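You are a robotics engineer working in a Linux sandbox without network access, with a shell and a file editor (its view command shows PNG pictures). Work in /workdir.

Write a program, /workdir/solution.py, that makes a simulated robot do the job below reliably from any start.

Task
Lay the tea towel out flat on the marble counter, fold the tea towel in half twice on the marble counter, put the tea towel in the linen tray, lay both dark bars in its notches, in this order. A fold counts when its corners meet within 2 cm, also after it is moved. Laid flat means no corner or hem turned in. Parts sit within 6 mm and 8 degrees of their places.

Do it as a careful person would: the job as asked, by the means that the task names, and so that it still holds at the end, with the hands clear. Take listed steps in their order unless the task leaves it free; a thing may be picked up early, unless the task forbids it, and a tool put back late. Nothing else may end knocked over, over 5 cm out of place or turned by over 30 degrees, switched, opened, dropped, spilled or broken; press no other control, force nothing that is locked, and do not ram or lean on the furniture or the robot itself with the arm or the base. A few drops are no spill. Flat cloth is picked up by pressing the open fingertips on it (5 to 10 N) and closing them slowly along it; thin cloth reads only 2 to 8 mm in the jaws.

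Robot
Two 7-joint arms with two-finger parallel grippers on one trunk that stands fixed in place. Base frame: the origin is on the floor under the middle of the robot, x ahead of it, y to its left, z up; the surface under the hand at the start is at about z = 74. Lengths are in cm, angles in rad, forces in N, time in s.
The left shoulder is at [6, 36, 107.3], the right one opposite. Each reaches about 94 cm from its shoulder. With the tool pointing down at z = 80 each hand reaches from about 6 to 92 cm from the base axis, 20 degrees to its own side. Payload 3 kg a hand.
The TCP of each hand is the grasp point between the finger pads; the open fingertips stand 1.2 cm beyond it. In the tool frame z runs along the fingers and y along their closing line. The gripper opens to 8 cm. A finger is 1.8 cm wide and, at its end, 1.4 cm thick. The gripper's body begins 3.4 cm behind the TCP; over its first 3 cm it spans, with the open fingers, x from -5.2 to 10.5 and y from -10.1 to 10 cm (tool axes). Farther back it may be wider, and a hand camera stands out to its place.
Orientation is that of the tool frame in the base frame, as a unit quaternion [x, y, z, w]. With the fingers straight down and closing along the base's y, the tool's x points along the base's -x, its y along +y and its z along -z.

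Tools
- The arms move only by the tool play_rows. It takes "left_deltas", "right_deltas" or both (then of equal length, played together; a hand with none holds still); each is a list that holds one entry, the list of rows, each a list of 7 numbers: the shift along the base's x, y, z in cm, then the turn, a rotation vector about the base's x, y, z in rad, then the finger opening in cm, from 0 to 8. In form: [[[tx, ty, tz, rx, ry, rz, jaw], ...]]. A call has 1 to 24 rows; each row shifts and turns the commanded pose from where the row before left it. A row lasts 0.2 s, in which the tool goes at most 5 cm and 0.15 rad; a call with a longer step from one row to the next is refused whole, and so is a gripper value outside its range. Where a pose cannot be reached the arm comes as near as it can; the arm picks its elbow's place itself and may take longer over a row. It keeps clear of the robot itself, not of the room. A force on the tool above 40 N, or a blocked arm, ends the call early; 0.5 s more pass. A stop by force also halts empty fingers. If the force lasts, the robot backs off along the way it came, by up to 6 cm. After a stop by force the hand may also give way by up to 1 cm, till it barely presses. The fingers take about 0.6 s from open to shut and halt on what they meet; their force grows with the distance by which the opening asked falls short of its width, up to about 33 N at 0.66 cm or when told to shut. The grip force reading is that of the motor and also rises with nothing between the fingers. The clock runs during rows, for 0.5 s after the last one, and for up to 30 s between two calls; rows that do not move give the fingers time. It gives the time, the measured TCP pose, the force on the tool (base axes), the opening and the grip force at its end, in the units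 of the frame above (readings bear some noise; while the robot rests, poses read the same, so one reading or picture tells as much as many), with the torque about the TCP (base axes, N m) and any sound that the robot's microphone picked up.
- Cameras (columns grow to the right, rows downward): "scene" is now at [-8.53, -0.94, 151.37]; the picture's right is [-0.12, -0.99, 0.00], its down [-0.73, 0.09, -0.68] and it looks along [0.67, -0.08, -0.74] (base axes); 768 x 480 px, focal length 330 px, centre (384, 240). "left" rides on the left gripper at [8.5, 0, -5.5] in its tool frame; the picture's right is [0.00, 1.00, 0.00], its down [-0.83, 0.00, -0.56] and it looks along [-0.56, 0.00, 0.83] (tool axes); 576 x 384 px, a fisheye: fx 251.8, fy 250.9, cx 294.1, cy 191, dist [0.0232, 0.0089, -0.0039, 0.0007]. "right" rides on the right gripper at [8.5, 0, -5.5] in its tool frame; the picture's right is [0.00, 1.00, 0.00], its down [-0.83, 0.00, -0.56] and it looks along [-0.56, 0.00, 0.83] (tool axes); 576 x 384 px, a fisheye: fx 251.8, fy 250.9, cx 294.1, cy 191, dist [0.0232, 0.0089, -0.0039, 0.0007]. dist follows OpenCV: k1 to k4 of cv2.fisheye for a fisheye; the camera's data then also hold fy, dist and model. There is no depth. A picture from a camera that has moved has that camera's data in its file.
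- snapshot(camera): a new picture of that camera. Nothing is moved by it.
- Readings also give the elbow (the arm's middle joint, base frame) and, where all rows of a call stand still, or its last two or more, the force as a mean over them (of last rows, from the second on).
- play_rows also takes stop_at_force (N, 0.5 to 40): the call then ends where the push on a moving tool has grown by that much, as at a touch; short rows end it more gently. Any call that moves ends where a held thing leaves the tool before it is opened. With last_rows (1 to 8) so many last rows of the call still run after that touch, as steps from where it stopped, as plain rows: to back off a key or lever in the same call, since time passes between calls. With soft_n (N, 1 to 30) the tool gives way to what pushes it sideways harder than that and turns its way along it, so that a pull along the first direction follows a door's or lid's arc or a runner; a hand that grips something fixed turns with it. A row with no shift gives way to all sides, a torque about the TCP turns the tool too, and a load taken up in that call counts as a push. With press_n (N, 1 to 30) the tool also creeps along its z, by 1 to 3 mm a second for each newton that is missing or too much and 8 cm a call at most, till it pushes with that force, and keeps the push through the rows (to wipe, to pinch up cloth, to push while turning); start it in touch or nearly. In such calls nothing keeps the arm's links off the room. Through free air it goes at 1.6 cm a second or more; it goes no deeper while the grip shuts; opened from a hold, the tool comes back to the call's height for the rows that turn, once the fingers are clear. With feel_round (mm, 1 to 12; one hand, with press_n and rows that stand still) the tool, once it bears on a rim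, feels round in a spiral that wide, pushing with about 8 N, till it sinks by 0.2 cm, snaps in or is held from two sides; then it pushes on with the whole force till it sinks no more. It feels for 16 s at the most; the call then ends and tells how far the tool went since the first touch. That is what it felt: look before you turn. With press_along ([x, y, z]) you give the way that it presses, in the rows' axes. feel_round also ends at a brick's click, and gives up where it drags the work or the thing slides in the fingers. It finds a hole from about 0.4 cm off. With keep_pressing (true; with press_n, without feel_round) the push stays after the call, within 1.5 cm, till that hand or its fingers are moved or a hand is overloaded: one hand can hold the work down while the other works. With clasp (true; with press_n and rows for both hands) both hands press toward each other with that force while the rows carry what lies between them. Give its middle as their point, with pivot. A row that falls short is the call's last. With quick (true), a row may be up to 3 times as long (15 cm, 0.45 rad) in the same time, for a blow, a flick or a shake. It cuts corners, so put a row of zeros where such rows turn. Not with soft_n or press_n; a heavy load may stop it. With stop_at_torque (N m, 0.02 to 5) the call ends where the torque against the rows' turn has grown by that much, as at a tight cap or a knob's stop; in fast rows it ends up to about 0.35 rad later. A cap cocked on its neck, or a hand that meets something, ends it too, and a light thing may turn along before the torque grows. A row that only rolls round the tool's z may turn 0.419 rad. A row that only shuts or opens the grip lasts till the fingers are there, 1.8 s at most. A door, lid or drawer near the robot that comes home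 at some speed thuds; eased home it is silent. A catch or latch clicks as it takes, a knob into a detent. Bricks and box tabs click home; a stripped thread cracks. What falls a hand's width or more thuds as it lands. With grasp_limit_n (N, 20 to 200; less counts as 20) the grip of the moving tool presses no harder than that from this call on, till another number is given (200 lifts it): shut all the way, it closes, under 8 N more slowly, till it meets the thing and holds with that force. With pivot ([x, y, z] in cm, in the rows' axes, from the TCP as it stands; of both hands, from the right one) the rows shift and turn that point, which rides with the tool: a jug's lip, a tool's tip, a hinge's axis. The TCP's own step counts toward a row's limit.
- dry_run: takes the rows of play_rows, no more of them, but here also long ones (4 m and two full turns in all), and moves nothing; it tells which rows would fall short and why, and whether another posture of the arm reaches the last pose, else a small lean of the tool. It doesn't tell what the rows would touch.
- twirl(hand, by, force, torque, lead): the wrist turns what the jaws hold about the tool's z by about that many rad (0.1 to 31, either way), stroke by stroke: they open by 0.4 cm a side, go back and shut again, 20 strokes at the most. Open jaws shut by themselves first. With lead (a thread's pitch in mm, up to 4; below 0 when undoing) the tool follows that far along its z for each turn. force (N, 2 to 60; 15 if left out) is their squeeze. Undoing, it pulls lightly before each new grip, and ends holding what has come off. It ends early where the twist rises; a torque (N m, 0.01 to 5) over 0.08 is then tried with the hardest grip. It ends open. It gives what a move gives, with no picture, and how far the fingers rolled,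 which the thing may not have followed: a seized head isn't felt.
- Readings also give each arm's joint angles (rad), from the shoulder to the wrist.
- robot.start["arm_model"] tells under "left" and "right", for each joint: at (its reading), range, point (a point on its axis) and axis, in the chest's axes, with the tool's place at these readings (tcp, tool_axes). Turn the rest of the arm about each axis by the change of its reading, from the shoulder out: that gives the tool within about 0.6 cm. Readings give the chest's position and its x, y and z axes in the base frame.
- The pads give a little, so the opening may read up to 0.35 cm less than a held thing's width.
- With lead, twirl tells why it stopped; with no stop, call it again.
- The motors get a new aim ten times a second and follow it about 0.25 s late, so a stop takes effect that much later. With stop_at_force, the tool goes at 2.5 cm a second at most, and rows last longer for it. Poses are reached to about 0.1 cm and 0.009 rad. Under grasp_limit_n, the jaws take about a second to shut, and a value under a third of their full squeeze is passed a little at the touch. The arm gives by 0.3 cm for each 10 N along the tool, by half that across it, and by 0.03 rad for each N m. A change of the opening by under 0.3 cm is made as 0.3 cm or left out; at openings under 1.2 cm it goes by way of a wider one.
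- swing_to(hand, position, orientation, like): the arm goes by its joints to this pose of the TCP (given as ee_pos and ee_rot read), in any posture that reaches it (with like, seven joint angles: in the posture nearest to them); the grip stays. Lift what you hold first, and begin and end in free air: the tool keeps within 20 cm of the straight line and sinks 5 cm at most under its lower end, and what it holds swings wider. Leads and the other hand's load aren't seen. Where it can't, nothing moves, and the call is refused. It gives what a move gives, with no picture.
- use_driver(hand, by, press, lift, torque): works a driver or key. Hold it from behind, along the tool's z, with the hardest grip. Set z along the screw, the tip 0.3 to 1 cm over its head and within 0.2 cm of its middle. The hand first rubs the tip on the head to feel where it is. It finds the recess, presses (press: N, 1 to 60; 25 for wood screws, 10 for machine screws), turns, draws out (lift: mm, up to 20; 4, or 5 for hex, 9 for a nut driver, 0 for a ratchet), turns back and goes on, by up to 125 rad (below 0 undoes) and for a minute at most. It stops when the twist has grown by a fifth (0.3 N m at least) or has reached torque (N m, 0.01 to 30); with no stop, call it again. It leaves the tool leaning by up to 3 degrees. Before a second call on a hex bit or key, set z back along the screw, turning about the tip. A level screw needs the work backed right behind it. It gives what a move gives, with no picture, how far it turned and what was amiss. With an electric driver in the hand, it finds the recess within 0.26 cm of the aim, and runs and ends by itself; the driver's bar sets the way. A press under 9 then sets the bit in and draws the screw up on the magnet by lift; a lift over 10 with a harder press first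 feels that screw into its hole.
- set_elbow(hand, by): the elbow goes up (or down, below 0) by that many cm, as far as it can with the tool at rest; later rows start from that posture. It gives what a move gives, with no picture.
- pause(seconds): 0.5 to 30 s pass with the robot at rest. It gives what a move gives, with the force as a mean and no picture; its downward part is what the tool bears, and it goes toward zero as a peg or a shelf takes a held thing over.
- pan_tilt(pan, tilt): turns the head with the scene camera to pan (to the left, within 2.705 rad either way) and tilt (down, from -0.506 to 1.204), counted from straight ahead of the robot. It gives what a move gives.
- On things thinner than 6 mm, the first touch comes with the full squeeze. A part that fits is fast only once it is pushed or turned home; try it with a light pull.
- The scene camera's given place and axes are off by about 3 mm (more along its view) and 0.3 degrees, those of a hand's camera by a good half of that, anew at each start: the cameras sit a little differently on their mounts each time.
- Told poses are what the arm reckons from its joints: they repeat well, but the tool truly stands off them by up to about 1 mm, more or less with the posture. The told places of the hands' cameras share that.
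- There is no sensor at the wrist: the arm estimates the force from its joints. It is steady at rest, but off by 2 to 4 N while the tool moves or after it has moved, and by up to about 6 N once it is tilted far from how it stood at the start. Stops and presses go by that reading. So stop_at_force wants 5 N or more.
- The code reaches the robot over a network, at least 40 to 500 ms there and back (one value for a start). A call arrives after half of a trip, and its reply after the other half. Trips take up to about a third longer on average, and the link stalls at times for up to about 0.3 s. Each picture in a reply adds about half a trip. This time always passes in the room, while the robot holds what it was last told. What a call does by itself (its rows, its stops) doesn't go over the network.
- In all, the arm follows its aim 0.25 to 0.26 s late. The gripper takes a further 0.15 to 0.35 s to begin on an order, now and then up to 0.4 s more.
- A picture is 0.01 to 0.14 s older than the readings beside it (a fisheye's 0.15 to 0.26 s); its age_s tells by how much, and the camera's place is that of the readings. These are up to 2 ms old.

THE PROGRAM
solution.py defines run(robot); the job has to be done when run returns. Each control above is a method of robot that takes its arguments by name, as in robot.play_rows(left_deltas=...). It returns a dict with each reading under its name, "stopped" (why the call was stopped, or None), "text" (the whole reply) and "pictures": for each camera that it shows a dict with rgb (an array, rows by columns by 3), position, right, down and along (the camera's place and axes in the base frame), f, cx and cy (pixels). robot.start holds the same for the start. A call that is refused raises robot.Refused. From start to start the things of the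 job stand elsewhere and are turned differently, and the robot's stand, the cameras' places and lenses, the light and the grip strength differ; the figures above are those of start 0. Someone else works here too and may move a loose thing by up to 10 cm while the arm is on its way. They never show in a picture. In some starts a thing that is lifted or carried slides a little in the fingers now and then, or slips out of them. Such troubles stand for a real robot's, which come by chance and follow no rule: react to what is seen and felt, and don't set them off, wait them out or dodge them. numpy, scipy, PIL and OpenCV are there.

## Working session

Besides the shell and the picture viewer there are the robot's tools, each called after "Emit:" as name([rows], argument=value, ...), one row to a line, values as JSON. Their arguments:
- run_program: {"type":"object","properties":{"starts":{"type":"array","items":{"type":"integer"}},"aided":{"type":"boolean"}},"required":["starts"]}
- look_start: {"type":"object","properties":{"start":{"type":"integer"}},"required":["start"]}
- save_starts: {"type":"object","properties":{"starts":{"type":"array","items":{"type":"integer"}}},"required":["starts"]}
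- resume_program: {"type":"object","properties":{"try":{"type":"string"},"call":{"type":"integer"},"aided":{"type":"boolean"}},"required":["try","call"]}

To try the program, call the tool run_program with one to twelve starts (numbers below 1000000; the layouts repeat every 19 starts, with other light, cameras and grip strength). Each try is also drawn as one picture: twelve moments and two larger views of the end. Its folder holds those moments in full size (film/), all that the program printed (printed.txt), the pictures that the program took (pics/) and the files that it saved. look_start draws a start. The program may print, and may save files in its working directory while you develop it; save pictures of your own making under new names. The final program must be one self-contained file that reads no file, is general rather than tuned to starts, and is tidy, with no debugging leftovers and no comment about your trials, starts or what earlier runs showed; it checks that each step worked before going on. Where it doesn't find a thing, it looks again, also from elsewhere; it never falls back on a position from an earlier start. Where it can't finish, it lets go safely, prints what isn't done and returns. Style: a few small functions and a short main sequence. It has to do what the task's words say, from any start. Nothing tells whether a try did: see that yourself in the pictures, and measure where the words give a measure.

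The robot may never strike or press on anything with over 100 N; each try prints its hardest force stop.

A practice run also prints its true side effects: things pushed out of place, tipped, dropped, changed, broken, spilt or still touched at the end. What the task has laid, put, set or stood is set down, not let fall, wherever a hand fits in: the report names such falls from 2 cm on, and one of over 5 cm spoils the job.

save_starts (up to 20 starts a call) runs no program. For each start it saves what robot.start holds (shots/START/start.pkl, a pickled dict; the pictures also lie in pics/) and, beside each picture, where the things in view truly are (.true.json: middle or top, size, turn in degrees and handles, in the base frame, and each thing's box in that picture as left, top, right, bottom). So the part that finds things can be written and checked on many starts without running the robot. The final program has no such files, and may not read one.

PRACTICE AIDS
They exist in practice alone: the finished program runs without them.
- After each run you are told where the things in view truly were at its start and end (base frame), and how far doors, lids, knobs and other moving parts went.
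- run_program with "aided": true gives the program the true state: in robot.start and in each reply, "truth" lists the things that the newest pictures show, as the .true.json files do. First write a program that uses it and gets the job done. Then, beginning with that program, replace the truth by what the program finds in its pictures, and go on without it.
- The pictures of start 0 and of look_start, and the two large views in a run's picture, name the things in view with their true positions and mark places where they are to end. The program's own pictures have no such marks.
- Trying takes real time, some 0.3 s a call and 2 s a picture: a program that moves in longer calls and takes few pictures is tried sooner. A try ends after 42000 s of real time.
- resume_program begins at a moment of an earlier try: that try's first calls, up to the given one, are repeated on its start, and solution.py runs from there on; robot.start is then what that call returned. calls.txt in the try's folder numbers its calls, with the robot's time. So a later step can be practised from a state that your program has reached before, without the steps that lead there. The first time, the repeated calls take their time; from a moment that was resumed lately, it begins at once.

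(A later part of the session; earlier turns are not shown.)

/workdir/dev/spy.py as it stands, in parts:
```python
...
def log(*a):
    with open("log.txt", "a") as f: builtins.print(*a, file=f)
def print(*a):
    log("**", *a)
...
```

```bash
cd /workdir; for d in runs/082_*; do mkdir -p keep/$(basename $d); cp -r $d/pics keep/$(basename $d)/; done; cat > dev/swq.py <<'E'
import sys,glob,re,numpy as np
sp=lambda T,n=3:np.linalg.norm((T[:,None]-T)[...,:n],axis=2).max()
for run in sys.argv[1:]:
  for d in sorted(glob.glob(f'runs/{int(run):03d}_start*')):
    print(d[5:]); t=''; hm={}; sk=''; ft=''
    for l in open(d+'/log.txt'):
        w=l.split()
        if l[0].isdigit() and w[1]!='[0]': t=w[1]
        if l.startswith('**'): print('  ',t,l.strip()[:150])
        if l.startswith('   fit_sheet'): sk='U %s skew %s'%(w[2],w[4])
        if l.startswith('   flat'): S=np.array(eval(w[1]))
        if l.startswith('   hem_middle'): hm[int(w[1])]=eval(w[2])
        if l.startswith('   fit_top'): print('        fit',w[1],end='')
        if l.startswith('   gap'): print(' GAP',w[1])
        if l.startswith('   peek'):
            P=np.array(eval(w[2]))
            if w[1]=='strip': print('  ',t,sk,'aim L %+.2f R %+.2f'%(hm[1][0]-S[2:,0].mean(),hm[-1][0]-S[:2,0].mean()),' L',(P[3]-P[2]).round(1)[:2],'R',(P[0]-P[1]).round(1)[:2]); continue
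            print('     %-6s split %+.1f,%+.1f mid %+.1f,%+.1f low %+.1f,%+.1f z %s  %.1f/%.1f'%(w[1],*(P[2]-P[3])[:2],*(P[2:].mean(0)-P[:2].mean(0))[:2],*(P[0]-P[1])[:2],(P[:,2]-74).round(1),sp(P,2),sp(P)),end='\n' if w[1]=='tray' else '')
E
python dev/swq.py 82 | sed 's/     swing/\n     swing/g' | grep -v '^$'
```

```text
082_start323
   [219] U 0.84 skew 1.65 aim L +0.24 R -0.60  L [0.2 0. ] R [-0.3 -0.2]
     swing  split +0.3,-1.0 mid -0.3,-0.2 low -0.4,-0.1 z [0.1 0.7 1.7 2.3]  1.0/2.2        fit 0.063
     swing  split +0.6,-1.0 mid -0.3,-0.8 low -0.4,-0.1 z [0.1 0.8 0.9 1.8]  1.3/1.8        fit 0.061 GAP 1.77
   [254] ** Opening the towel again: its corners do not meet
   [851] ** Starting over with the towel: the towel is not laid flat
   [1235] ** Starting over with the towel: the towel is not laid flat
   [1241] ** Not done: the towel is not folded and in the tray, and no bar is laid
082_start324
   [277] U 1.04 skew 2.06 aim L +0.05 R -0.33  L [0.2 0.2] R [-0.3  0. ]
     swing  split -0.3,-0.7 mid -0.2,+0.8 low -0.1,+0.2 z [0.1 0.2 1.5 2.2]  1.2/2.3        fit 0.054
     swing  split +0.0,-0.8 mid -0.1,-0.1 low -0.1,+0.2 z [0.1 0.2 0.9 1.5]  0.8/1.4        fit 0.052 GAP 0.76
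     tray   split -0.8,+0.1 mid +0.3,-0.2 low +0.2,+0.2 z [0.9 1.1 1.8 2.4]  0.8/1.6
   [352] ** The towel lies folded in the tray, under both bars.
082_start325
   [424] ** Starting over with the towel: the towel is not laid flat
   [774] ** Starting over with the towel: the towel is not laid flat
   [1117] ** Starting over with the towel: the towel is not laid flat
   [1122] ** Not done: the towel is not folded and in the tray, and no bar is laid
082_start326
   [176] U 0.97 skew 1.75 aim L -0.36 R -0.29  L [0.  0.4] R [ 0.1 -0.2]
     swing  split +0.0,-0.3 mid -0.3,+0.7 low +0.2,-0.1 z [0.1 0.2 0.2 1.6]  1.0/1.8        fit 0.055
     swing  split -0.2,-0.4 mid -0.3,+0.3 low +0.2,+0.0 z [0.1 0.2 0.2 1.7]  0.6/1.7        fit 0.052 GAP 0.94
     tray   split -0.7,+0.2 mid +0.6,-0.0 low -0.1,+0.1 z [0.9 1.1 1.2 2.5]  1.0/1.9
   [252] ** The towel lies folded in the tray, under both bars.
082_start328
   [183] U 0.61 skew 1.76 aim L +0.52 R -0.26  L [0.4 0.1] R [-0.1 -0.1]
     swing  split +0.4,-1.1 mid +0.0,-0.6 low +0.1,+0.1 z [0.1 0.3 0.4 0.8]  1.2/1.3        fit 0.055
     swing  split +0.4,-1.2 mid +0.2,-0.1 low +0.1,+0.2 z [0.1 0.3 0.8 1.1]  1.3/1.3        fit 0.059 GAP 0.73
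     tray   split -1.1,-0.2 mid +0.2,-0.7 low +0.1,-0.1 z [0.9 1.2 1.8 2. ]  1.1/1.4
   [262] ** The towel lies folded in the tray, under both bars.
082_start330
   [304] U 1.06 skew 1.58 aim L -0.70 R +0.10  L [-1.6  1.9] R [0.3 0.2]
     swing  split +1.4,+1.6 mid +0.2,+1.7 low +0.2,+0.3 z [0.3 1.  0.8 2. ]  2.9/2.9        fit 0.051
     swing  split +0.1,+1.9 mid +0.0,+0.9 low +0.1,+0.3 z [0.2 0.9 1.5 1.7]  2.0/2.1        fit 0.052
     swing  split +0.2,+1.6 mid -0.1,+1.7 low +0.2,+0.3 z [0.3 1.  1.4 1.6]  2.6/2.6        fit 0.047 GAP 1.13
     tray   split +1.1,+0.0 mid +1.5,-0.2 low +0.4,-0.3 z [0.9 2.  2.1 2.4]  2.2/2.2
   [406] ** The towel lies folded in the tray, under both bars.
082_start332
   [223] ** Starting over with the towel: the towel is not laid flat
   [371] U 1.21 skew 1.16 aim L -1.58 R -2.32  L [-2.6 -0.2] R [-3.1 -0.5]
     swing  split +2.8,-0.6 mid -0.8,+0.8 low -3.3,-0.1 z [0.1 0.9 0.7 0.4]  3.9/4.0        fit 0.053
     swing  split +2.9,-0.5 mid -0.3,+0.0 low -3.2,+0.0 z [0.1 0.7 1.  0.2]  3.3/3.4        fit 0.056 GAP 3.24
   [402] ** Opening the towel again: its corners do not meet
   [562] ** Starting over with the towel: the towel is not laid flat
   [566] ** Not done: the towel is not folded and in the tray, and no bar is laid
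082_start334
   [162] U 0.65 skew 1.66 aim L -0.03 R -0.06  L [0.2 0.7] R [-0.1  0.2]
     swing  split +0.0,+0.0 mid -0.8,+1.0 low +0.1,+0.4 z [0.1 0.2 0.9 1.3]  1.4/1.8        fit 0.048
     swing  split +0.0,+0.1 mid -0.5,+0.1 low +0.1,+0.4 z [0.1 0.2 0.5 1. ]  0.6/1.1        fit 0.046 GAP 1.01
     tray   split -0.2,+0.0 mid +0.6,+0.2 low +0.2,+0.1 z [0.9 1.1 1.5 2. ]  0.8/1.3
   [239] ** The towel lies folded in the tray, under both bars.
082_start336
   [172] U 0.77 skew 1.66 aim L -0.04 R +0.09  L [-0.1  0.4] R [0.1 0. ]
     swing  split -0.1,-0.7 mid -0.6,+0.3 low +0.1,+0.1 z [0.1 0.2 0.2 1.7]  0.9/1.8        fit 0.051 GAP 1.17
     tray   split -0.8,-0.3 mid +0.5,+0.5 low +0.0,+0.4 z [0.9 1.1 1.1 2.4]  1.2/1.8
   [239] ** The towel lies folded in the tray, under both bars.
082_start338
   [537] U 1.23 skew 1.78 aim L -0.11 R -0.33  L [-0.4  1.2] R [0.4 0.1]
     swing  split +0.6,+0.6 mid -0.1,+1.4 low +0.2,+0.2 z [0.1 0.8 0.8 2.6]  1.8/2.7        fit 0.068
     swing  split +0.3,+1.8 mid -0.4,+0.4 low +0.1,+0.2 z [0.1 0.9 0.3 1.7]  1.8/2.3        fit 0.049
     swing  split +0.2,+2.0 mid -0.4,+1.3 low +0.2,+0.2 z [0.1 0.9 0.3 1.4]  2.4/2.5        fit 0.044 GAP 1.14
     tray   split +1.0,+0.2 mid +1.4,-0.0 low +0.0,+0.1 z [0.9 1.5 1.2 2.1]  1.9/1.9
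   [646] ** The towel lies folded in the tray, under both bars.
082_start339
   [183] U 0.89 skew 1.92 aim L +0.30 R -0.35  L [ 0.4 -0.2] R [ 0.  -0.8]
     swing  split +0.6,-1.5 mid -0.1,+0.2 low +0.0,-0.4 z [0.4 1.1 1.2 1.4]  1.6/1.6        fit 0.048
     swing  split +0.8,-1.5 mid +0.1,-0.3 low +0.0,-0.4 z [0.3 1.1 1.  1.4]  1.7/1.7        fit 0.046
     swing  split +1.0,-2.1 mid -0.2,+0.6 low +0.0,-0.3 z [0.4 1.1 1.1 1.4]  2.3/2.3        fit 0.046 GAP 1.94
   [229] ** Opening the towel again: its corners do not meet
   [485] U 0.80 skew 1.71 aim L +0.17 R -0.02  L [0.2 0.4] R [0.6 0. ]
     swing  split +0.2,-0.3 mid -0.5,+0.5 low +0.6,+0.1 z [0.3 0.6 1.1 1.2]  1.1/1.4        fit 0.048 GAP 1.0
     tray   split -0.3,-0.2 mid +0.8,+0.0 low +0.2,-0.2 z [1.2 1.5 2.1 2.2]  1.0/1.3
   [556] ** The towel lies folded in the tray, under both bars.
082_start341
   [173] U 1.05 skew 1.82 aim L +0.02 R -0.56  L [ 0.1 -0.2] R [-0.1 -0.8]
     swing  split +0.3,-1.1 mid -0.8,+0.7 low -0.2,-0.3 z [0.1 0.3 1.2 1.6]  1.6/2.2        fit 0.051
     swing  split +0.9,-1.6 mid -0.4,+0.2 low -0.1,-0.2 z [0.1 0.2 1.3 1.8]  1.8/2.2        fit 0.061 GAP 1.83
   [204] ** Opening the towel again: its corners do not meet
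   [596] U 1.00 skew 1.86 aim L -0.19 R -0.08  L [0.3 0.6] R [0.8 0.7]
     swing  split +0.2,+0.6 mid -0.8,+0.9 low +0.5,+0.5 z [0.5 0.7 1.2 1.5]  1.6/1.6        fit 0.045 GAP 1.49
     tray   split +0.4,+0.2 mid +1.1,+0.3 low +0.2,-0.2 z [1.1 1.5 1.8 2.2]  1.4/1.5
   [667] ** The towel lies folded in the tray, under both bars.
```

```bash
cd /workdir; for s in 323 325 332 338 330; do echo == $s; grep -E "fit_sheet|^\*\*" runs/082_start$s/log.txt | cut -c1-150; done; cat dev/story.py
```

```text
== 323
   fit_sheet U 1.32 skew -1.42 std 0.064 flaw 0.34 tips [-0.3,0.6,-0.1,0.0] sides [44.9,34.7,45.5,35.3] quad [[47.4,31.0],[48.0,-13.9],[82.7,-15.3],[8
   fit_sheet U 0.89 skew -1.11 std 0.060 flaw 0.23 tips [-0.5,0.1,-0.1,-0.1] sides [45.1,35.2,45.4,36.0] quad [[46.2,31.0],[46.5,-14.2],[81.7,-15.5],[
   fit_sheet U 0.84 skew 1.65 std 0.061 flaw 0.22 tips [-0.5,0.1,-0.1,0.1] sides [44.6,34.5,44.5,35.5] quad [[47.4,30.1],[46.2,-14.5],[80.7,-14.1],[82
** Opening the towel again: its corners do not meet
   fit_sheet U 5.87 skew 1.51 std 0.123 flaw 0.52 tips [1.9,0.1,0.3,0.2] sides [48.0,30.0,46.6,29.1] quad [[51.1,31.3],[48.6,-16.6],[78.6,-15.9],[80.3
** Starting over with the towel: the towel is not laid flat
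   fit_sheet U 2.19 skew 0.47 std 0.071 flaw 0.40 tips [0.3,0.9,1.2,-0.6] sides [43.8,34.9,42.8,35.8] quad [[48.1,30.2],[48.2,-13.6],[83.2,-12.9],[83.
   fit_sheet U 1.97 skew 0.04 std 0.068 flaw 0.38 tips [-0.3,0.6,0.9,-0.6] sides [44.7,35.4,43.0,36.3] quad [[46.5,30.8],[47.1,-13.8],[82.5,-12.9],[82
   fit_sheet U 2.25 skew 0.44 std 0.067 flaw 0.38 tips [-0.2,0.5,1.0,-0.7] sides [44.8,35.5,42.7,36.1] quad [[47.1,31.0],[46.7,-13.8],[82.2,-12.9],[83
** Starting over with the towel: the towel is not laid flat
** Not done: the towel is not folded and in the tray, and no bar is laid
== 325
   fit_sheet U 1.61 skew 0.61 std 0.063 flaw 0.42 tips [0.1,-0.5,0.4,-0.3] sides [46.1,35.0,45.0,35.1] quad [[43.1,35.7],[41.5,-10.4],[76.5,-10.5],[78
   fit_sheet U 1.80 skew 0.55 std 0.062 flaw 0.47 tips [-0.1,-0.5,0.6,-0.2] sides [46.1,34.9,44.8,35.3] quad [[42.1,36.1],[41.7,-10.0],[76.5,-9.4],[77
   fit_sheet U 1.57 skew 0.67 std 0.062 flaw 0.41 tips [0.4,-0.4,0.3,-0.2] sides [46.3,34.9,45.1,34.6] quad [[42.9,36.2],[41.8,-10.2],[76.7,-9.6],[77.
   fit_sheet U 1.79 skew 0.80 std 0.062 flaw 0.47 tips [0.2,-0.4,0.7,-0.2] sides [46.1,34.6,44.8,35.1] quad [[42.2,36.1],[41.5,-10.0],[76.1,-9.3],[77.
** Starting over with the towel: the towel is not laid flat
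   fit_sheet U 1.27 skew 0.42 std 0.061 flaw 0.33 tips [0.7,-0.0,0.3,-0.4] sides [45.2,35.0,45.1,34.4] quad [[43.2,35.9],[41.5,-9.3],[76.5,-9.9],[77.6
   fit_sheet U 1.36 skew 0.53 std 0.060 flaw 0.35 tips [0.5,-0.1,0.5,-0.4] sides [45.2,34.9,44.9,35.1] quad [[42.5,35.7],[41.4,-9.5],[76.3,-9.7],[77.5
   fit_sheet U 1.16 skew 0.74 std 0.061 flaw 0.30 tips [0.6,-0.3,0.2,-0.4] sides [45.8,35.0,45.2,34.9] quad [[42.8,35.4],[41.5,-10.4],[76.5,-10.3],[77
   fit_sheet U 1.32 skew 0.68 std 0.060 flaw 0.34 tips [0.5,-0.3,0.4,-0.4] sides [45.5,35.1,44.6,35.3] quad [[42.1,35.5],[41.9,-10.1],[76.9,-9.2],[77.
   fit_sheet U 1.56 skew 0.90 std 0.065 flaw 0.41 tips [0.4,-0.4,0.7,-0.4] sides [46.0,34.5,44.8,34.8] quad [[43.6,35.5],[41.4,-10.4],[75.9,-10.7],[78
   fit_sheet U 1.56 skew 0.58 std 0.063 flaw 0.41 tips [0.2,-0.3,0.7,-0.2] sides [45.7,34.8,44.3,35.1] quad [[42.3,35.8],[41.5,-9.9],[76.3,-9.4],[77.5
** Starting over with the towel: the towel is not laid flat
   fit_sheet U 1.49 skew 0.82 std 0.062 flaw 0.39 tips [0.6,-0.1,0.6,-0.3] sides [45.7,34.7,44.7,34.5] quad [[43.3,35.9],[41.4,-9.8],[76.2,-9.8],[77.7
   fit_sheet U 1.60 skew 0.74 std 0.062 flaw 0.41 tips [0.4,-0.2,0.6,-0.3] sides [45.7,34.8,44.4,35.1] quad [[42.3,35.6],[41.7,-10.1],[76.5,-9.3],[77.
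   fit_sheet U 1.53 skew 1.51 std 0.066 flaw 0.40 tips [0.7,-0.4,0.7,-0.4] sides [46.0,33.8,44.9,35.0] quad [[42.3,34.5],[42.4,-11.5],[76.2,-9.8],[77.
   fit_sheet U 1.62 skew 1.04 std 0.063 flaw 0.42 tips [0.4,-0.5,0.6,-0.3] sides [45.7,34.8,44.4,35.3] quad [[41.9,35.2],[42.1,-10.5],[76.9,-8.8],[77.
   fit_sheet U 1.52 skew 0.77 std 0.063 flaw 0.40 tips [0.7,-0.5,0.5,-0.3] sides [46.1,34.5,44.9,34.4] quad [[42.0,35.6],[41.6,-10.5],[76.1,-9.4],[76.
   fit_sheet U 1.58 skew 0.71 std 0.062 flaw 0.41 tips [0.4,-0.5,0.3,-0.4] sides [45.9,35.3,45.1,35.4] quad [[42.3,35.8],[41.9,-10.1],[77.2,-9.4],[77.
** Starting over with the towel: the towel is not laid flat
** Not done: the towel is not folded and in the tray, and no bar is laid
== 332
   fit_sheet U 0.58 skew -2.24 std 0.068 flaw 0.10 tips [-1.9,-1.2,-0.9,0.5] sides [46.3,38.1,44.5,36.7] quad [[28.9,40.6],[28.9,-5.7],[67.0,-6.5],[65
   fit_sheet U 1.64 skew -2.40 std 0.086 flaw 0.12 tips [-1.9,-1.1,-0.6,1.0] sides [47.2,37.2,43.4,36.4] quad [[31.8,42.0],[31.7,-5.1],[68.9,-5.3],[68
   fit_sheet U 1.08 skew -2.23 std 0.085 flaw 0.11 tips [-1.7,-0.8,-0.5,0.9] sides [47.1,37.1,44.3,36.1] quad [[31.6,41.7],[31.7,-5.4],[68.8,-5.7],[67
   fit_sheet U 1.40 skew 2.76 std 0.083 flaw 0.11 tips [0.0,-2.2,-1.0,0.8] sides [46.5,37.7,43.7,33.6] quad [[35.1,40.7],[29.9,-5.5],[67.5,-4.0],[68.7
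   fit_sheet U 1.11 skew 0.35 std 0.081 flaw 0.11 tips [-1.3,-1.6,-0.9,0.4] sides [47.0,37.6,43.9,36.1] quad [[31.8,41.1],[31.3,-5.9],[68.8,-3.8],[67.
** Starting over with the towel: the towel is not laid flat
   fit_sheet U 1.04 skew 0.88 std 0.076 flaw 0.11 tips [-1.5,-1.4,-1.1,0.3] sides [46.7,37.5,44.0,36.5] quad [[32.0,40.8],[31.5,-6.0],[68.9,-3.7],[68.
   fit_sheet U 0.84 skew 0.18 std 0.083 flaw 0.10 tips [-1.3,-1.4,-0.7,0.5] sides [46.9,37.5,44.2,36.0] quad [[31.4,40.8],[31.9,-6.0],[69.3,-3.5],[67.
   fit_sheet U 1.00 skew 1.14 std 0.078 flaw 0.10 tips [-1.5,-1.3,-0.7,0.3] sides [46.2,36.8,44.0,36.4] quad [[31.5,40.4],[31.8,-5.8],[68.6,-3.1],[67.
   fit_sheet U 1.25 skew 1.08 std 0.075 flaw 0.11 tips [-1.6,-1.5,-0.9,0.3] sides [46.9,37.5,43.8,36.3] quad [[31.4,40.8],[31.5,-6.1],[68.8,-2.9],[67.
   fit_sheet U 1.30 skew 0.31 std 0.083 flaw 0.11 tips [-1.2,-1.4,-0.8,0.5] sides [46.6,37.8,43.7,36.1] quad [[31.8,40.9],[31.7,-5.7],[69.4,-3.3],[67.
   fit_sheet U 1.21 skew 1.16 std 0.076 flaw 0.10 tips [-1.4,-1.3,-0.8,0.3] sides [46.6,37.4,43.8,36.1] quad [[31.7,40.5],[31.6,-6.1],[68.9,-3.1],[67.
** Opening the towel again: its corners do not meet
   fit_sheet U 1.38 skew -0.92 std 0.058 flaw 0.13 tips [-1.7,-0.7,-0.1,0.0] sides [47.0,36.1,43.6,36.8] quad [[30.6,40.8],[32.9,-6.1],[68.9,-3.9],[67
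   fit_sheet U 0.38 skew 0.45 std 0.068 flaw 0.10 tips [-0.1,-1.4,-0.8,-0.1] sides [47.0,37.4,45.3,35.2] quad [[30.6,40.4],[31.1,-6.6],[68.4,-4.0],[65
   fit_sheet U 0.71 skew -0.51 std 0.088 flaw 0.11 tips [-1.3,-1.2,-0.7,0.4] sides [47.3,37.6,44.3,36.3] quad [[32.2,41.1],[32.2,-6.3],[69.8,-4.8],[68
   fit_sheet U 1.50 skew 2.56 std 0.088 flaw 0.16 tips [0.1,-1.2,-0.9,-0.2] sides [46.0,36.5,43.5,35.0] quad [[34.2,39.2],[32.7,-6.7],[69.1,-3.5],[69.
   fit_sheet U 0.76 skew 0.99 std 0.088 flaw 0.11 tips [-0.8,-1.5,-0.8,-0.0] sides [46.7,37.5,44.2,36.3] quad [[32.2,40.6],[31.8,-6.1],[69.3,-3.7],[68
   fit_sheet U 1.17 skew 0.87 std 0.086 flaw 0.10 tips [-1.2,-1.4,-0.9,-0.3] sides [46.9,37.6,43.8,37.3] quad [[32.0,41.1],[31.7,-5.8],[69.2,-3.5],[69
** Starting over with the towel: the towel is not laid flat
** Not done: the towel is not folded and in the tray, and no bar is laid
== 338
   fit_sheet U 1.28 skew 0.71 std 0.065 flaw 0.33 tips [1.0,-0.2,0.0,-0.9] sides [45.1,35.1,46.0,34.6] quad [[52.8,43.6],[53.5,-1.5],[88.5,-0.5],[87.3
   fit_sheet U 1.31 skew 0.64 std 0.066 flaw 0.34 tips [0.6,-0.2,-0.0,-1.0] sides [45.6,35.1,45.2,35.3] quad [[52.3,43.0],[53.3,-2.6],[88.3,-1.1],[87.
   fit_sheet U 1.25 skew 0.97 std 0.064 flaw 0.33 tips [1.0,-0.1,-0.0,-0.9] sides [44.2,34.9,46.0,35.0] quad [[52.4,42.7],[53.8,-1.5],[88.7,-0.3],[87.
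   fit_sheet U 1.23 skew 1.78 std 0.066 flaw 0.32 tips [1.0,-0.2,0.0,-0.8] sides [44.7,35.1,46.1,35.0] quad [[52.9,43.1],[53.4,-1.5],[88.4,-0.0],[87.8
** The towel lies folded in the tray, under both bars.
== 330
   fit_sheet U 1.06 skew 0.22 std 0.054 flaw 0.28 tips [0.6,-0.2,-0.3,-0.5] sides [46.2,36.0,45.1,34.2] quad [[38.4,31.7],[36.8,-14.4],[72.7,-14.3],[7
   fit_sheet U 1.06 skew 1.58 std 0.057 flaw 0.27 tips [0.4,-0.3,-0.3,-0.4] sides [46.0,35.8,45.1,34.8] quad [[38.4,31.3],[36.3,-14.6],[72.1,-13.8],[7
** The towel lies folded in the tray, under both bars.
import sys,re,glob,numpy as np
# one line a try: the sequence of steps with outcomes
def errs(T,k):
    d=lambda a,b: np.linalg.norm(T[a]-T[b])
    if k==1: return f'{d(0,3):.1f},{d(1,2):.1f}'
    return f'{max(d(a,b) for a in range(4) for b in range(a)):.1f}'
sel=sys.argv[3:] 
for d in sorted(glob.glob(f'runs/{int(sys.argv[1]):03d}_start*'),key=lambda s:int(s.split('start')[1])):
    if sel and d.split('start')[1] not in sel: continue
    L=open(d+'/log.txt').read().split('\n'); T=None; out=[]; last=''; pend=None
    for i,l in enumerate(L):
        if l.startswith('      T'): T=np.array(eval(l.split()[1])); op=l.split()[2]
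        elif l.startswith('**'):
            m=re.sub(r'np\.float64|array','',l[3:]); out.append('{'+(m[-70:] if 'Error' in m or 'Trouble' in m else re.sub('^[^:]*: (the )?','',m)[:int(sys.argv[2]) if len(sys.argv)>2 else 30])+'}')
        elif l.startswith('   fit_sheet'): out.append(f"U{l.split()[2]}@{n}({op})")
        elif l.startswith('   lies_on_top False'): out.append('under')
        elif l.startswith('   variant'): out.append('v'+l.split()[1])
        elif l.startswith('   bar_shift'): out.append('shift'+l.split()[1])
        elif l.startswith('   in_order') and 'overview' not in last:
            k=1 if 'fold_once' in last or 'fold_again>slide' in last else 2
            out.append(f"{'strip' if k==1 else 'tray' if 'stowed' in last else 'pack'}{n}={errs(T,k)}")
        elif l[:1].isdigit():
            n,t,who=l.split()[:3]
            if re.search(r'pinch>grip(>shift)?$',who):
                s=''
                for h,p,o in re.findall(r' ([LR])(\[[^]]*\]) F\S+ o([\d.]+)',l):
                    p=np.array(eval(p)); k=np.linalg.norm(T-p,axis=1).argmin(); s+=f'{h}c{k}({np.linalg.norm((T[k]-p)[:2]):.0f},{o})' if 'fold' not in who else f'{h}{o}'
                out.append(f"{n}{'tail' if 'tail' in who else ''}:{s}")
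            for w,c in (('trail','~'),('lay_diagonal','△'),('lay_flat','LAY'),('square_up','SQUARE'),('pinch_flap','FLAP'),('fetch_towel','FETCH'),('draw_in','DRAW'),('fetch_bar>stroke','DRAG'),('smooth','SMOOTH'),('fold_once','F1'),('fold_again','F2'),('put_in_tray','STOW'),('take_bar','BAR')):
                if w in who and w not in last: out.append(c)
            if 'STOP' in l and 'feel' not in who: out.append(f"!{n}:{l.split('STOP')[1].split(':')[-1][:22]}")
            last=who
    print(d[9:].replace('start','s'),t,' '.join(out))
```

```bash
cd /workdir; python dev/story.py 82 60 323 325 332 338 341 339 330
```

```text
s323 [1243] 19:Lc0(2,0.38) ~ 29tail:Rc2(4,0.18) △ 43:Rc1(1,0.29) LAY U1.32@54(0.98) SMOOTH U0.89@67(1.0) U0.84@75(0.94) F1 82:L0.5R0.54 F2 {its corners do not meet} 112:L0.69R0.66 LAY U5.87@123(0.89) FLAP 134:Lc1(2,0.46) ~ ~ 149tail:Rc0(6,0.26) △ DRAW 172:Lc0(2,0.38) ~ 182tail:Rc2(2,0.5) △ 196:Rc1(2,0.48) LAY pack208=56.9 DRAW FLAP 224:Lc0(1,0.54) ~ 235tail:Rc2(2,0.3) △ 253:Lc3(1,0.19) ~ 263tail:Rc1(4,0.21) △ 283:Lc0(1,0.19) ~ 293tail:Rc2(1,0.98) △ under 313:Lc1(2,0.26) ~ 323tail:Rc3(2,0.3) △ under {towel is not laid flat} 346:Lc0(2,0.27) ~ 356tail:Rc2(1,1.09) △ under 376:Lc3(2,0.26) ~ 386tail:Rc1(5,0.51) △ pack402=40.8 409:Lc0(2,0.42) ~ 419tail:Rc2(2,0.22) △ 433:Rc1(2,0.29) LAY U2.19@444(0.97) SMOOTH U1.97@457(0.98) SMOOTH U2.25@470(0.98) SMOOTH {towel is not laid flat} {towel is not folded and in the tray, and no bar is laid}
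s325 [1124] 19:Lc0(2,0.44) ~ 29tail:Rc2(1,0.65) △ 49:Lc3(1,0.24) ~ 59tail:Rc1(1,0.24) △ 73:Rc2(2,0.24) LAY U1.61@84(0.99) SMOOTH U1.80@97(1.0) DRAW 114:Lc3(1,0.65)Rc2(2,0.24) LAY U1.57@125(1.0) SMOOTH U1.79@138(1.0) DRAW 150:Lc3(1,0.95) ~ 160tail:Rc1(2,0.27) △ 174:Rc2(2,0.48) LAY {towel is not laid flat} pack189=56.6 U1.27@189(0.98) SMOOTH U1.36@202(0.98) DRAW 219:Lc3(1,0.95)Rc2(2,0.24) LAY U1.16@230(0.98) SMOOTH U1.32@243(1.0) DRAW 255:Lc3(1,0.24) ~ 265tail:Rc1(1,0.44) △ 279:Rc2(2,0.24) LAY pack291=57.3 U1.56@291(0.98) SMOOTH U1.56@304(0.99) DRAW 321:Lc3(1,0.95)Rc2(2,0.37) LAY {towel is not laid flat} U1.49@335(0.99) SMOOTH U1.60@348(0.99) DRAW 365:Lc3(1,0.95)Rc2(2,0.27) LAY pack377=57.0 U1.53@377(0.98) SMOOTH U1.62@390(1.0) DRAW 402:Lc3(1,0.85) ~ 412tail:Rc1(2,0.61) △ 426:Rc2(2,0.34) LAY U1.52@437(1.0) SMOOTH U1.58@450(1.0) DRAW 467:Lc3(1,0.95)Rc2(2,0.34) LAY {towel is not laid flat} {towel is not folded and in the tray, and no bar is laid}
s330 [0] DRAW 24:Lc0(2,0.22) ~ 34tail:Rc2(3,0.25) △ DRAW 59:Lc3(2,0.14) ~ 69tail:Rc1(4,0.48) △ 83:Rc2(1,0.22) LAY U1.06@94(0.97) U1.06@102(0.96) F1 109:L0.22R0.42 F2 STOW pack136=2.6 pack143=2.8 tray160=2.2 {The towel lies folded in the tray, under both bars.}
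s332 [568] DRAW 24:Lc0(2,0.27) ~ 34tail:Rc2(4,0.2) △ 48:Rc1(1,0.27) LAY U0.58@59(0.94) SQUARE U1.64@67(0.94) SMOOTH U1.08@80(0.95) U1.40@88(0.91) SMOOTH U1.11@101(0.93) {towel is not laid flat} U1.04@112(0.93) SMOOTH pack126=56.1 U0.84@126(0.94) U1.00@134(0.93) U1.25@142(0.93) SMOOTH U1.30@155(0.94) U1.21@163(0.93) F1 170:L0.27R0.39 F2 {its corners do not meet} 200:L0.0R0.35 204:L0.23 LAY U1.38@215(0.95) SMOOTH U0.38@228(0.97) SQUARE U0.71@236(0.95) U1.50@244(0.91) SMOOTH U0.76@257(0.94) U1.17@265(0.94) {towel is not laid flat} {towel is not folded and in the tray, and no bar is laid}
s338 [0] 19:Lc0(1,0.68) ~ 29tail:Rc2(4,0.0) 33tail:Rc2(3,0.0) 37tail:Rc2(2,0.0) 44tail:Rc2(3,0.0) !47: the force on the tool 48tail:Rc2(3,0.0) !51: the force on the tool 52tail:Rc2(4,0.0) !58: the force on the tool 59tail:Rc2(3,0.0) !62: the force on the tool 63tail:Rc2(4,0.0) !66: the force on the tool 67tail:Rc2(4,0.0) ~ 78tail:Rc1(2,0.3) △ DRAW 103:Lc3(1,0.23) ~ 113tail:Rc1(5,0.36) △ 127:Rc2(1,0.2) LAY U1.28@140(0.98) SMOOTH U1.31@153(0.99) DRAW 165:Lc3(1,0.36)Rc2(1,0.2) LAY U1.25@178(0.98) U1.23@186(0.98) F1 193:L0.38R0.45 F2 STOW pack220=2.5 pack227=2.4 tray244=1.9 {The towel lies folded in the tray, under both bars.}
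s339 [0] 19:Lc0(2,0.24) ~ 29tail:Rc2(1,0.42) △ 43:Rc1(2,0.26) LAY U0.85@54(0.99) U0.89@62(0.94) F1 69:L0.22R0.26 F2 {its corners do not meet} 104:L0.24R0.24 LAY U3.43@115(0.9) DRAW 127:Lc0(2,0.76) ~ 137tail:Rc2(1,0.32) △ 151:Rc1(2,0.24) LAY U2.86@162(0.95) SMOOTH U0.84@175(1.0) U0.80@183(0.96) F1 190:L0.22R0.22 F2 STOW pack207=1.4 pack214=1.6 tray231=1.3 {The towel lies folded in the tray, under both bars.}
s341 [0] 19:Lc0(2,0.53) ~ 29tail:Rc2(3,0.26) △ 43:Rc1(2,0.22) LAY U0.67@54(0.98) U1.05@62(0.94) F1 69:L0.46R0.46 F2 {its corners do not meet} 99:L0.43R0.46 LAY DRAW !121: the held thing left t 122:Lc0(2,0.36) ~ 132tail:Rc2(2,0.55) △ 152:Lc3(1,0.38) ~ 162tail:Rc1(2,0.62) △ 176:Rc2(2,0.24) LAY U1.21@187(0.99) SMOOTH U1.32@200(0.99) DRAW 217:Lc3(1,0.22)Rc2(2,0.24) LAY U1.04@228(1.0) U1.00@236(0.95) F1 243:L0.55R0.43 F2 STOW pack260=1.6 pack267=1.7 tray284=1.5 {The towel lies folded in the tray, under both bars.}
```

```bash
cd /workdir; cat src/p1_see.py
```

```text
# ---------------------------------------------------------------- seeing

def project(pic, points):
    """Pixel columns and rows of base-frame points."""
    d = points - np.asarray(pic["position"])
    x, y, z = d @ pic["right"], d @ pic["down"], d @ pic["along"]
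    r = np.maximum(np.hypot(x, y), 1e-9)
    t = np.arctan2(r, z)
    if "dist" in pic:
        t = t * (1 + sum(k * t ** (2 * i + 2) for i, k in enumerate(pic["dist"])))
    else:
        t = np.tan(np.minimum(t, 1.5))
    return pic["cx"] + pic["f"] * t * x / r, pic["cy"] + pic.get("fy", pic["f"]) * t * y / r


def marble_white(rgb):
    """The log colour of the marble: the brightest large part of a picture."""
    rgb = cv2.blur(rgb.astype("f"), (5, 5))[:260].reshape(-1, 3)
    rgb = rgb[rgb.max(1) < 250]
    least = rgb.min(1)
    return np.log(np.median(rgb[least > np.percentile(least, 88)], 0) + 2)


def balanced(pic, white):
    """The picture with its log colours against the marble's."""
    return {**pic, "log": (np.log(cv2.GaussianBlur(pic["rgb"].astype("f"), (0, 0), 0.6) + 2) - white).astype("f")}


def colours(pic, points):
    """Brightness, redness and yellowness at a grid of points, and which of them are in view."""
    u, v = project(pic, points)
    r, g, b = np.moveaxis(cv2.remap(pic["log"], u.astype("f"), v.astype("f"), cv2.INTER_LINEAR), -1, 0)
    rows, cols = pic["log"].shape[:2]
    seen = (u > 1) & (u < cols - 2) & (v > 1) & (v < rows - 2)
    if "dist" in pic:
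        seen &= (np.hypot(u - pic["cx"], v - pic["cy"]) < 280) & (v < 325)
    return g, r - g, g - b, seen


class Plan:
    """A picture laid out on a level plane, with rows along x and columns along y."""

    def __init__(self, pic, low, high, z=TOP + 0.1, res=5):
        self.low, self.res = np.array(low, float), res
        self.x, self.y = np.meshgrid(*[np.arange(a, b, 1 / res) for a, b in zip(low, high)], indexing="ij")
        points = np.stack([self.x, self.y, np.full_like(self.x, z)], -1)
        self.light, self.red, self.yellow, self.seen = colours(pic, points)

    def at(self, image, points):
        return ndimage.map_coordinates(image, ((points - self.low) * self.res).T, order=1, mode="nearest")

    def points(self, mask):
        return np.stack([self.x[mask], self.y[mask]], -1)

    def grown(self, mask, width):
        n = int(width * self.res) | 1
        return cv2.dilate(mask.astype("u1"), cv2.getStructuringElement(cv2.MORPH_ELLIPSE, (n, n))) > 0

    def opened(self, mask, width):
        return self.grown(~self.grown(~mask, width), width)

    def closed(self, mask, width):
        return ~self.opened(~mask, width)


def largest(mask):
    labels, count = ndimage.label(mask)
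    return labels == 1 + np.argmax(np.bincount(labels.ravel(), minlength=2)[1:]) if count else mask


class Cloth(Plan):
    """A plan of the towel: tone runs from 0 (no cloth) to 1 (red check), mask is its outline."""

    def __init__(self, pic, counter, z=TOP + 0.1):
        super().__init__(pic, (counter.front - 10, counter.left - 110), (counter.front + 50, counter.left + 6), z)
        beside = (self.x < counter.front + 0.3) | (self.y > counter.left - 0.3)
        checks = self.opened((self.red > 0.55) & (self.yellow < 0.25) & self.seen & ~beside, 0.5)
        near = self.grown(largest(self.grown(checks, 5)), 4.5)
        tint = self.red + 0.8 * self.yellow
        marble = (self.seen & ~near & ~beside & (np.abs(tint) < 0.15) & (self.light > -1.2)).astype("f")
        spread = lambda image: cv2.GaussianBlur(image, (0, 0), 4 * self.res)
        tint = tint - spread(tint * marble) / (spread(marble) + 1e-4)
        self.tone = (np.log1p(np.clip(tint, 0, 1) / 0.1) / np.log1p(10)).astype("f")
        dull = self.light + self.red < np.where(beside, -0.5, -1.0)
        other = ((self.yellow > np.where(beside, 0.14, 0.2)) | dull) & (self.red < 0.7)
        self.tone[~self.seen | ~near | self.opened(other, 0.3)] = 0
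        body = self.opened((self.tone > 0.36) & (self.red > self.yellow) & ~beside, 0.5)
        self.mask = ndimage.binary_fill_holes(largest(self.opened(self.closed(body, 2.4), 1.0)))


def check_pattern(p, q, reds, firsts=(1.32, 1.615)):
    """The tone at p along the long hem and q along the short hem from a corner.

    reds tells for both hems whether the first stripe across them is a red one.
    """
    a, b = [0.5 + (0.5 - red) * np.tanh(2.7 * np.sin(np.pi * (np.maximum(s, 0.5) - first) / STRIPE))
            for s, red, first in zip((p, q), reds, firsts)]
    inside = (1 + np.tanh(p / 0.2)) * (1 + np.tanh(q / 0.2)) / 4
    return inside * np.minimum(0.22 + 0.3 * (a + b) + 0.4 * a * b, 1)


def corner_weight(p, q):
    """How much each spot round a corner counts: most of all the bare marble next to it."""
    edge = np.minimum(p, q)
    weight = (edge > -2) * (np.maximum(p, q) < 5.2) * np.exp(-(p * p + q * q) / 25) * np.where(edge < -0.3, 2, 1)
    return weight / weight.sum()


Corner = namedtuple("Corner", "at long short misfit")


def fit_corner(cloth, at, long, short, reds):
    """Refine a corner's place and the directions of its hems against the check pattern."""
    p, q = np.mgrid[-1.9:5.2:0.25, -1.9:5.2:0.25].reshape(2, -1)
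    model, weight = check_pattern(p, q, reds), corner_weight(p, q)
    spots = lambda s: s[:2] + np.outer(p, s[2:4]) + np.outer(q, s[4:])

    def residual(s):
        error = cloth.at(cloth.tone, spots(s)) - model
        stretch = [np.hypot(*s[2:4]) - 1, np.hypot(*s[4:]) - 1, 0.15 * s[2:4] @ s[4:]]
        return np.r_[np.sqrt(weight) * (error - np.clip(weight @ error, -0.1, 0.1)), 0.3 * np.array(stretch)]

    s = least_squares(residual, np.r_[at, long, short], x_scale=[1, 1, .2, .2, .2, .2], max_nfev=25).x
    unseen = weight @ (1 - cloth.at(cloth.seen.astype("f"), spots(s)))
    return Corner(s[:2], unit(s[2:4]), unit(s[4:]), np.linalg.norm(residual(s)) + 0.3 * unseen)


def find_corners(cloth, limit):
    """The towel's corners that lie open on the marble, the clearest first."""
    offsets = np.moveaxis(np.mgrid[-7:7.01:2 / cloth.res, -7:7.01:2 / cloth.res], 0, -1)
    small = cv2.GaussianBlur(cloth.tone, (0, 0), 1)[::2, ::2]
    blur = lambda image, kernel: cv2.filter2D(image, -1, kernel.astype("f"), borderType=cv2.BORDER_CONSTANT)
    hems = [np.array([way(a), way(a + span)]) for a in range(0, 360, 10) for span in (78, 98)]
    fits = []
    for reds in product((0, 1), repeat=2):
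        errors = []
        for hem in hems:
            p, q = np.moveaxis(offsets @ np.linalg.inv(hem), -1, 0)
            model, weight = check_pattern(p, q, reds, (1.47, 1.47)), corner_weight(p, q)
            errors.append(blur(small ** 2, weight) - 2 * blur(small, weight * model) + (weight * model ** 2).sum())
        error, best = np.min(errors, 0), np.argmin(errors, 0)
        dips = np.argwhere((error == ndimage.minimum_filter(error, 5)) & (error < 0.035))
        for dip in sorted(dips, key=lambda d: error[tuple(d)])[:4]:
            at, (u, v) = cloth.low + dip * 2 / cloth.res, hems[best[tuple(dip)]]
            fits += [fit_corner(cloth, at, u, v, reds), fit_corner(cloth, at, v, u, reds[::-1])]
    corners = []
    for fit in sorted(fits, key=lambda c: c.misfit):
        if fit.misfit < limit and all(np.linalg.norm(fit.at - c.at) > 4 for c in corners):
            corners.append(fit)
    return corners


def lies_on_top(cloth, corner):
    """Whether the checks run on unbroken along a corner's long hem, as they do where no other layer covers it."""
    def follow(reds):
        shape, misfits = np.r_[corner.at, corner.long, corner.short, np.zeros(4)], []
        for reach in range(6, 19, 3):
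            p, q = np.mgrid[0.3:reach:0.3, 0.3:5:0.3].reshape(2, -1)
            model, basis = check_pattern(p, q, reds), np.c_[p ** 0, p, q, p * p / 100, p * q / 100]

            def residual(s):
                error = cloth.at(cloth.tone, basis @ s.reshape(5, 2)) - model
                stretch = np.array([np.hypot(*s[2:4]), np.hypot(*s[4:6])]) - 1
                return np.r_[(error - error.mean()) / np.sqrt(p.size), 0.3 * stretch, 0.02 * s[6:]]

            shape = least_squares(residual, shape, x_scale=[1, 1, .1, .1, .2, .2, 1, 1, 1, 1], max_nfev=15).x
            misfits.append(np.linalg.norm(residual(shape)))
        return misfits

    return min(map(follow, product((0, 1), repeat=2)))[-1] < 0.115


def tip_of(cloth, outward):
    """The point of the towel that stands out farthest in a direction, and the area of its last 5 cm."""
    points = cloth.points(cloth.opened(cloth.mask, 2))
    depth = (points @ outward).max() - points @ outward
    band = points[np.abs(depth - 2) < 1]
    aside = np.abs((band - points[depth.argmin()]) @ left_of(outward))
    return band[aside < aside.min() + 6].mean(0) + 2 * outward, (depth < 5).sum() / cloth.res ** 2


def outermost(cloth):
    """How far the folded towel's layers reach toward the robot and to the right, at that corner."""
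    points = cloth.points(cloth.mask)
    return np.percentile(points[np.linalg.norm(points - points[points.sum(1).argmin()], axis=1) < 6], 1, axis=0)


def outline(cloth, beyond=0.0):
    """The towel's corners, from straight lines along its four sides where they lie past x = beyond."""
    body = cloth.closed(cloth.mask, 6)
    rim = cloth.points(body & cloth.grown(~body, 0.6))
    box, lines = cv2.boxPoints(cv2.minAreaRect(rim.astype("f"))), []
    for a, b in zip(box, np.roll(box, -1, 0)):
        along, across = ((rim - (a + b) / 2) @ v for v in (unit(b - a), left_of(unit(b - a))))
        side = rim[(np.abs(along) < np.linalg.norm(b - a) / 2 - 2) & (np.abs(across) < 3.5) & (rim[:, 0] > beyond)]
        if len(side) < 10:
            raise Trouble("the towel is out of shape")
        u, v, x, y = cv2.fitLine(side.astype("f"), cv2.DIST_L1, 0, 0.01, 0.001).ravel()
        lines.append([-v, u, v * x - u * y])
    meets = np.cross(lines, np.roll(lines, 1, 0)).astype(float)
    return meets[:, :2] / meets[:, 2:]


def in_order(quad, ahead):
    """A quadrangle's near left, near right, far right and far left corner, as seen looking along ahead."""
    ways = np.array([way(heading(ahead) + turn) for turn in (135, -135, -45, 45)])
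    return quad[np.argmax(ways @ np.array([unit(corner - quad.mean(0)) for corner in quad]).T, 1)]


def sides(quad):
    return np.linalg.norm(quad - np.roll(quad, -1, 0), axis=1)


def check_size(quad, length, width, slack):
    if (np.abs(sides(quad) - [length, width] * 2).reshape(2, 2) > slack).any():
        raise Trouble("the towel is out of shape")
    return quad


Sheet = namedtuple("Sheet", "at misfit flaw reds")


def whole_pattern(p, q, reds):
    """The tone at p along the towel's length and q along its width from its middle."""
    a, b = [0.5 + (0.5 - red) * np.tanh(2.7 * np.sin(np.pi * s / STRIPE)) for s, red in zip((p, q), reds)]
    inside = (1 + np.tanh((LONG / 2 - np.abs(p)) / 0.2)) * (1 + np.tanh((SHORT / 2 - np.abs(q)) / 0.2)) / 4
    return inside * np.minimum(0.22 + 0.3 * (a + b) + 0.4 * a * b, 1)


def fit_checks(cloth, guess, p, q, reds=None, front=0.0, back=np.inf):
    """Bend a grid of the towel's check pattern, from guessed places, on to the cloth between two values of x.

    The result gives the places of the pattern's points, the mean and the worst misfit, and which stripes are red.
    """
    terms = lambda p, q: np.polynomial.legendre.legvander2d(np.divide(p, LONG / 2), np.divide(q, SHORT / 2), (6, 5))
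    basis, orders = terms(p, q).reshape(p.size, -1), np.add.outer(range(7), range(6)).ravel()

    def refine(shape, reds, order, blur):
        tone = cv2.GaussianBlur(cloth.tone, (0, 0), blur * cloth.res)
        model = ndimage.gaussian_filter(whole_pattern(p, q, reds), blur / 0.4).ravel()
        slopes, stiffness = np.gradient(tone, 1 / cloth.res), np.tile(np.where(orders > order, 1e6, 1 + orders ** 2 / 4), 2)
        for _ in range(12):
            spots = basis @ shape
            on_top = spots[:, 0] > front
            error = (model - cloth.at(tone, spots)) * on_top
            slope = np.hstack([basis * (cloth.at(s, spots) * on_top)[:, None] for s in slopes])
            shape = shape + np.linalg.solve(slope.T @ slope + np.diag(stiffness), slope.T @ error).reshape(2, -1).T
        return error.std(), shape, reds, (error * (spots[:, 0] < back)).reshape(p.shape)

    start = np.linalg.lstsq(basis, guess(p.ravel(), q.ravel()), rcond=None)[0]
    fit = min((refine(start, these, 2, 0.5) for these in ([reds] if reds else product((0, 1), repeat=2))), key=lambda f: f[0])
    for order, blur in ((4, 0.5), (11, 0.2)):
        fit = refine(fit[1], fit[2], order, blur)
    misfit, shape, reds, error = fit
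    flaw = np.sqrt(ndimage.gaussian_filter(error ** 2, 1.5).max())
    return Sheet(lambda p, q: (terms(p, q) @ shape).squeeze(), misfit, flaw, reds)


def even(middle, ways):
    """The places of a pattern that lies evenly, with the towel's middle at a place and p and q along two ways."""
    return lambda p, q: middle + np.c_[p, q] @ np.array(ways)


def fit_sheet(cloth, site):
    """The pattern of the spread towel, with p to the left and q to the back; a far hem with no room may be uneven."""
    near_left, near_right, far_right, far_left = check_size(in_order(outline(cloth), way(0)), LONG, SHORT, 7)
    back, room = unit(far_left + far_right - near_left - near_right), site.back - site.front - SHORT + 1.5
    guess = even((far_left + far_right - SHORT * back) / 2, [(far_left - far_right) / LONG, back])
    return fit_checks(cloth, guess, *np.mgrid[-23.2:23.3:0.4, -18.2:18.3:0.4], None, site.front + 0.6, site.back + 2 * room)


def fit_end(cloth, sheet, side):
    """The pattern along the spread towel's left (1) or right (-1) hem, refined in a close picture."""
    p, q = np.mgrid[13:23.3:0.4, -12:12.1:0.4]
    return fit_checks(cloth, sheet.at, side * p, q, sheet.reds)


def lengthwise(quad):
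    """The way from a quadrangle's near side to its far one."""
    return unit(quad[2:].sum(0) - quad[:2].sum(0))


def fit_pack(cloth, quad):
    """The pattern of the twice folded towel's top layer, with p and q toward its near left corner."""
    ways = np.array([-lengthwise(quad), left_of(lengthwise(quad))])
    return fit_checks(cloth, even(quad.mean(0) - (LONG / 4, SHORT / 4) @ ways, ways), *np.mgrid[2:21.7:0.4, 2:16.5:0.4])


def fit_top(cloth, reds, outer):
    """The pattern of the twice folded towel's top layer, next to the outermost point of its open corner."""
    guess = even(outer + (SHORT / 2 + 0.4, LONG / 2 + 0.6), [way(-90), way(180)])
    return fit_checks(cloth, guess, *np.mgrid[13:22:0.4, 9:17:0.4], reds)


def fit_flap(cloth, reds):
    """The pattern of the once folded towel's top layer."""
    quad = check_size(in_order(outline(cloth), way(0)), LONG, SHORT / 2, 4)
    guess = even(quad[2:].mean(0), [unit(quad[3] - quad[2]), lengthwise(quad)])
    return fit_checks(cloth, guess, *np.mgrid[-21.7:21.8:0.4, -15.5:-3:0.4], reds)


def sheet_corners(sheet, inset=0.0):
    """The near left, near right, far right and far left corner, or the points so far inside of both hems."""
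    return sheet.at(np.array([1, -1, -1, 1]) * (LONG / 2 - inset), np.array([-1, -1, 1, 1]) * (SHORT / 2 - inset))


def skew(sheet):
    """How far the far hem lies to the left of the near one."""
    near_left, near_right, far_right, far_left = sheet_corners(sheet)
    excess = np.linalg.norm(near_right - far_left) - np.linalg.norm(near_left - far_right)
    return excess * np.hypot(LONG, SHORT) / LONG / 2


def unevenness(sheet):
    """The worst sign of a crease, a turned-in corner or a turned-in hem: below 1 on a towel that lies flat."""
    quad = sheet_corners(sheet)
    tips = 6 * np.sqrt(2) - np.linalg.norm(quad - sheet_corners(sheet, 6), axis=1)
    return max(sheet.flaw / 0.26, tips.max() / 0.85, np.max([LONG, SHORT] * 2 - sides(quad)) / 1.0)
```

```bash
cd /workdir; cat dev/tv.py dev/rawv.py; python dev/tv.py 3 7 82.325.84 82.325.125 82.325.230 82.332.163 82.323.457 82.330.102
```

```text
import sys;sys.path.insert(0,'/workdir/dev')
from tools import *
# tv.py cols scale spec...  : plan views of the towel's place
ims=[]
for spec in sys.argv[3:]:
    s=int(spec.split('.')[1]); F,cy=layout(s); c=load(picpath(spec)); lane=np.clip(cy+16.5,8,21)
    im=top(c,F-7,F+43,lane-32,lane+32,float(sys.argv[2])); im=np.clip(im.astype('f')*200/np.percentile(im,80),0,255).astype('u1')
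    cv2.putText(im,spec,(4,14),0,.5,(0,200,0),2); ims.append(im)
cv2.imwrite('/workdir/v/a.png',grid(ims,int(sys.argv[1])))
import sys;sys.path.insert(0,'/workdir/dev')
from tools import *
# rawv.py cols scale spec... : raw pictures
k=float(sys.argv[2]); ims=[]
for spec in sys.argv[3:]:
    c=load(picpath(spec)); im=c['rgb'][...,::-1].copy(); T=true_corners(spec)
    if T is not None:
        for i,p in enumerate(proj(c,T)): cv2.circle(im,tuple(int(v) for v in p),2,[(255,0,0),(0,160,0),(0,0,0),(255,0,255)][i],-1)
    if 'dist' not in c and T is not None:
        u,v=proj(c,T.mean(0)+(8,8,0)).astype(int); im=cv2.resize(im[max(v-96,0):v+96,max(u-144,0):u+144],None,fx=2,fy=2,interpolation=cv2.INTER_CUBIC)
    im=cv2.resize(im,None,fx=k,fy=k,interpolation=cv2.INTER_AREA); cv2.putText(im,spec,(4,14),0,.5,(0,200,0),2); ims.append(im)
cv2.imwrite('/workdir/v/a.png',grid(ims,int(sys.argv[1])))
```

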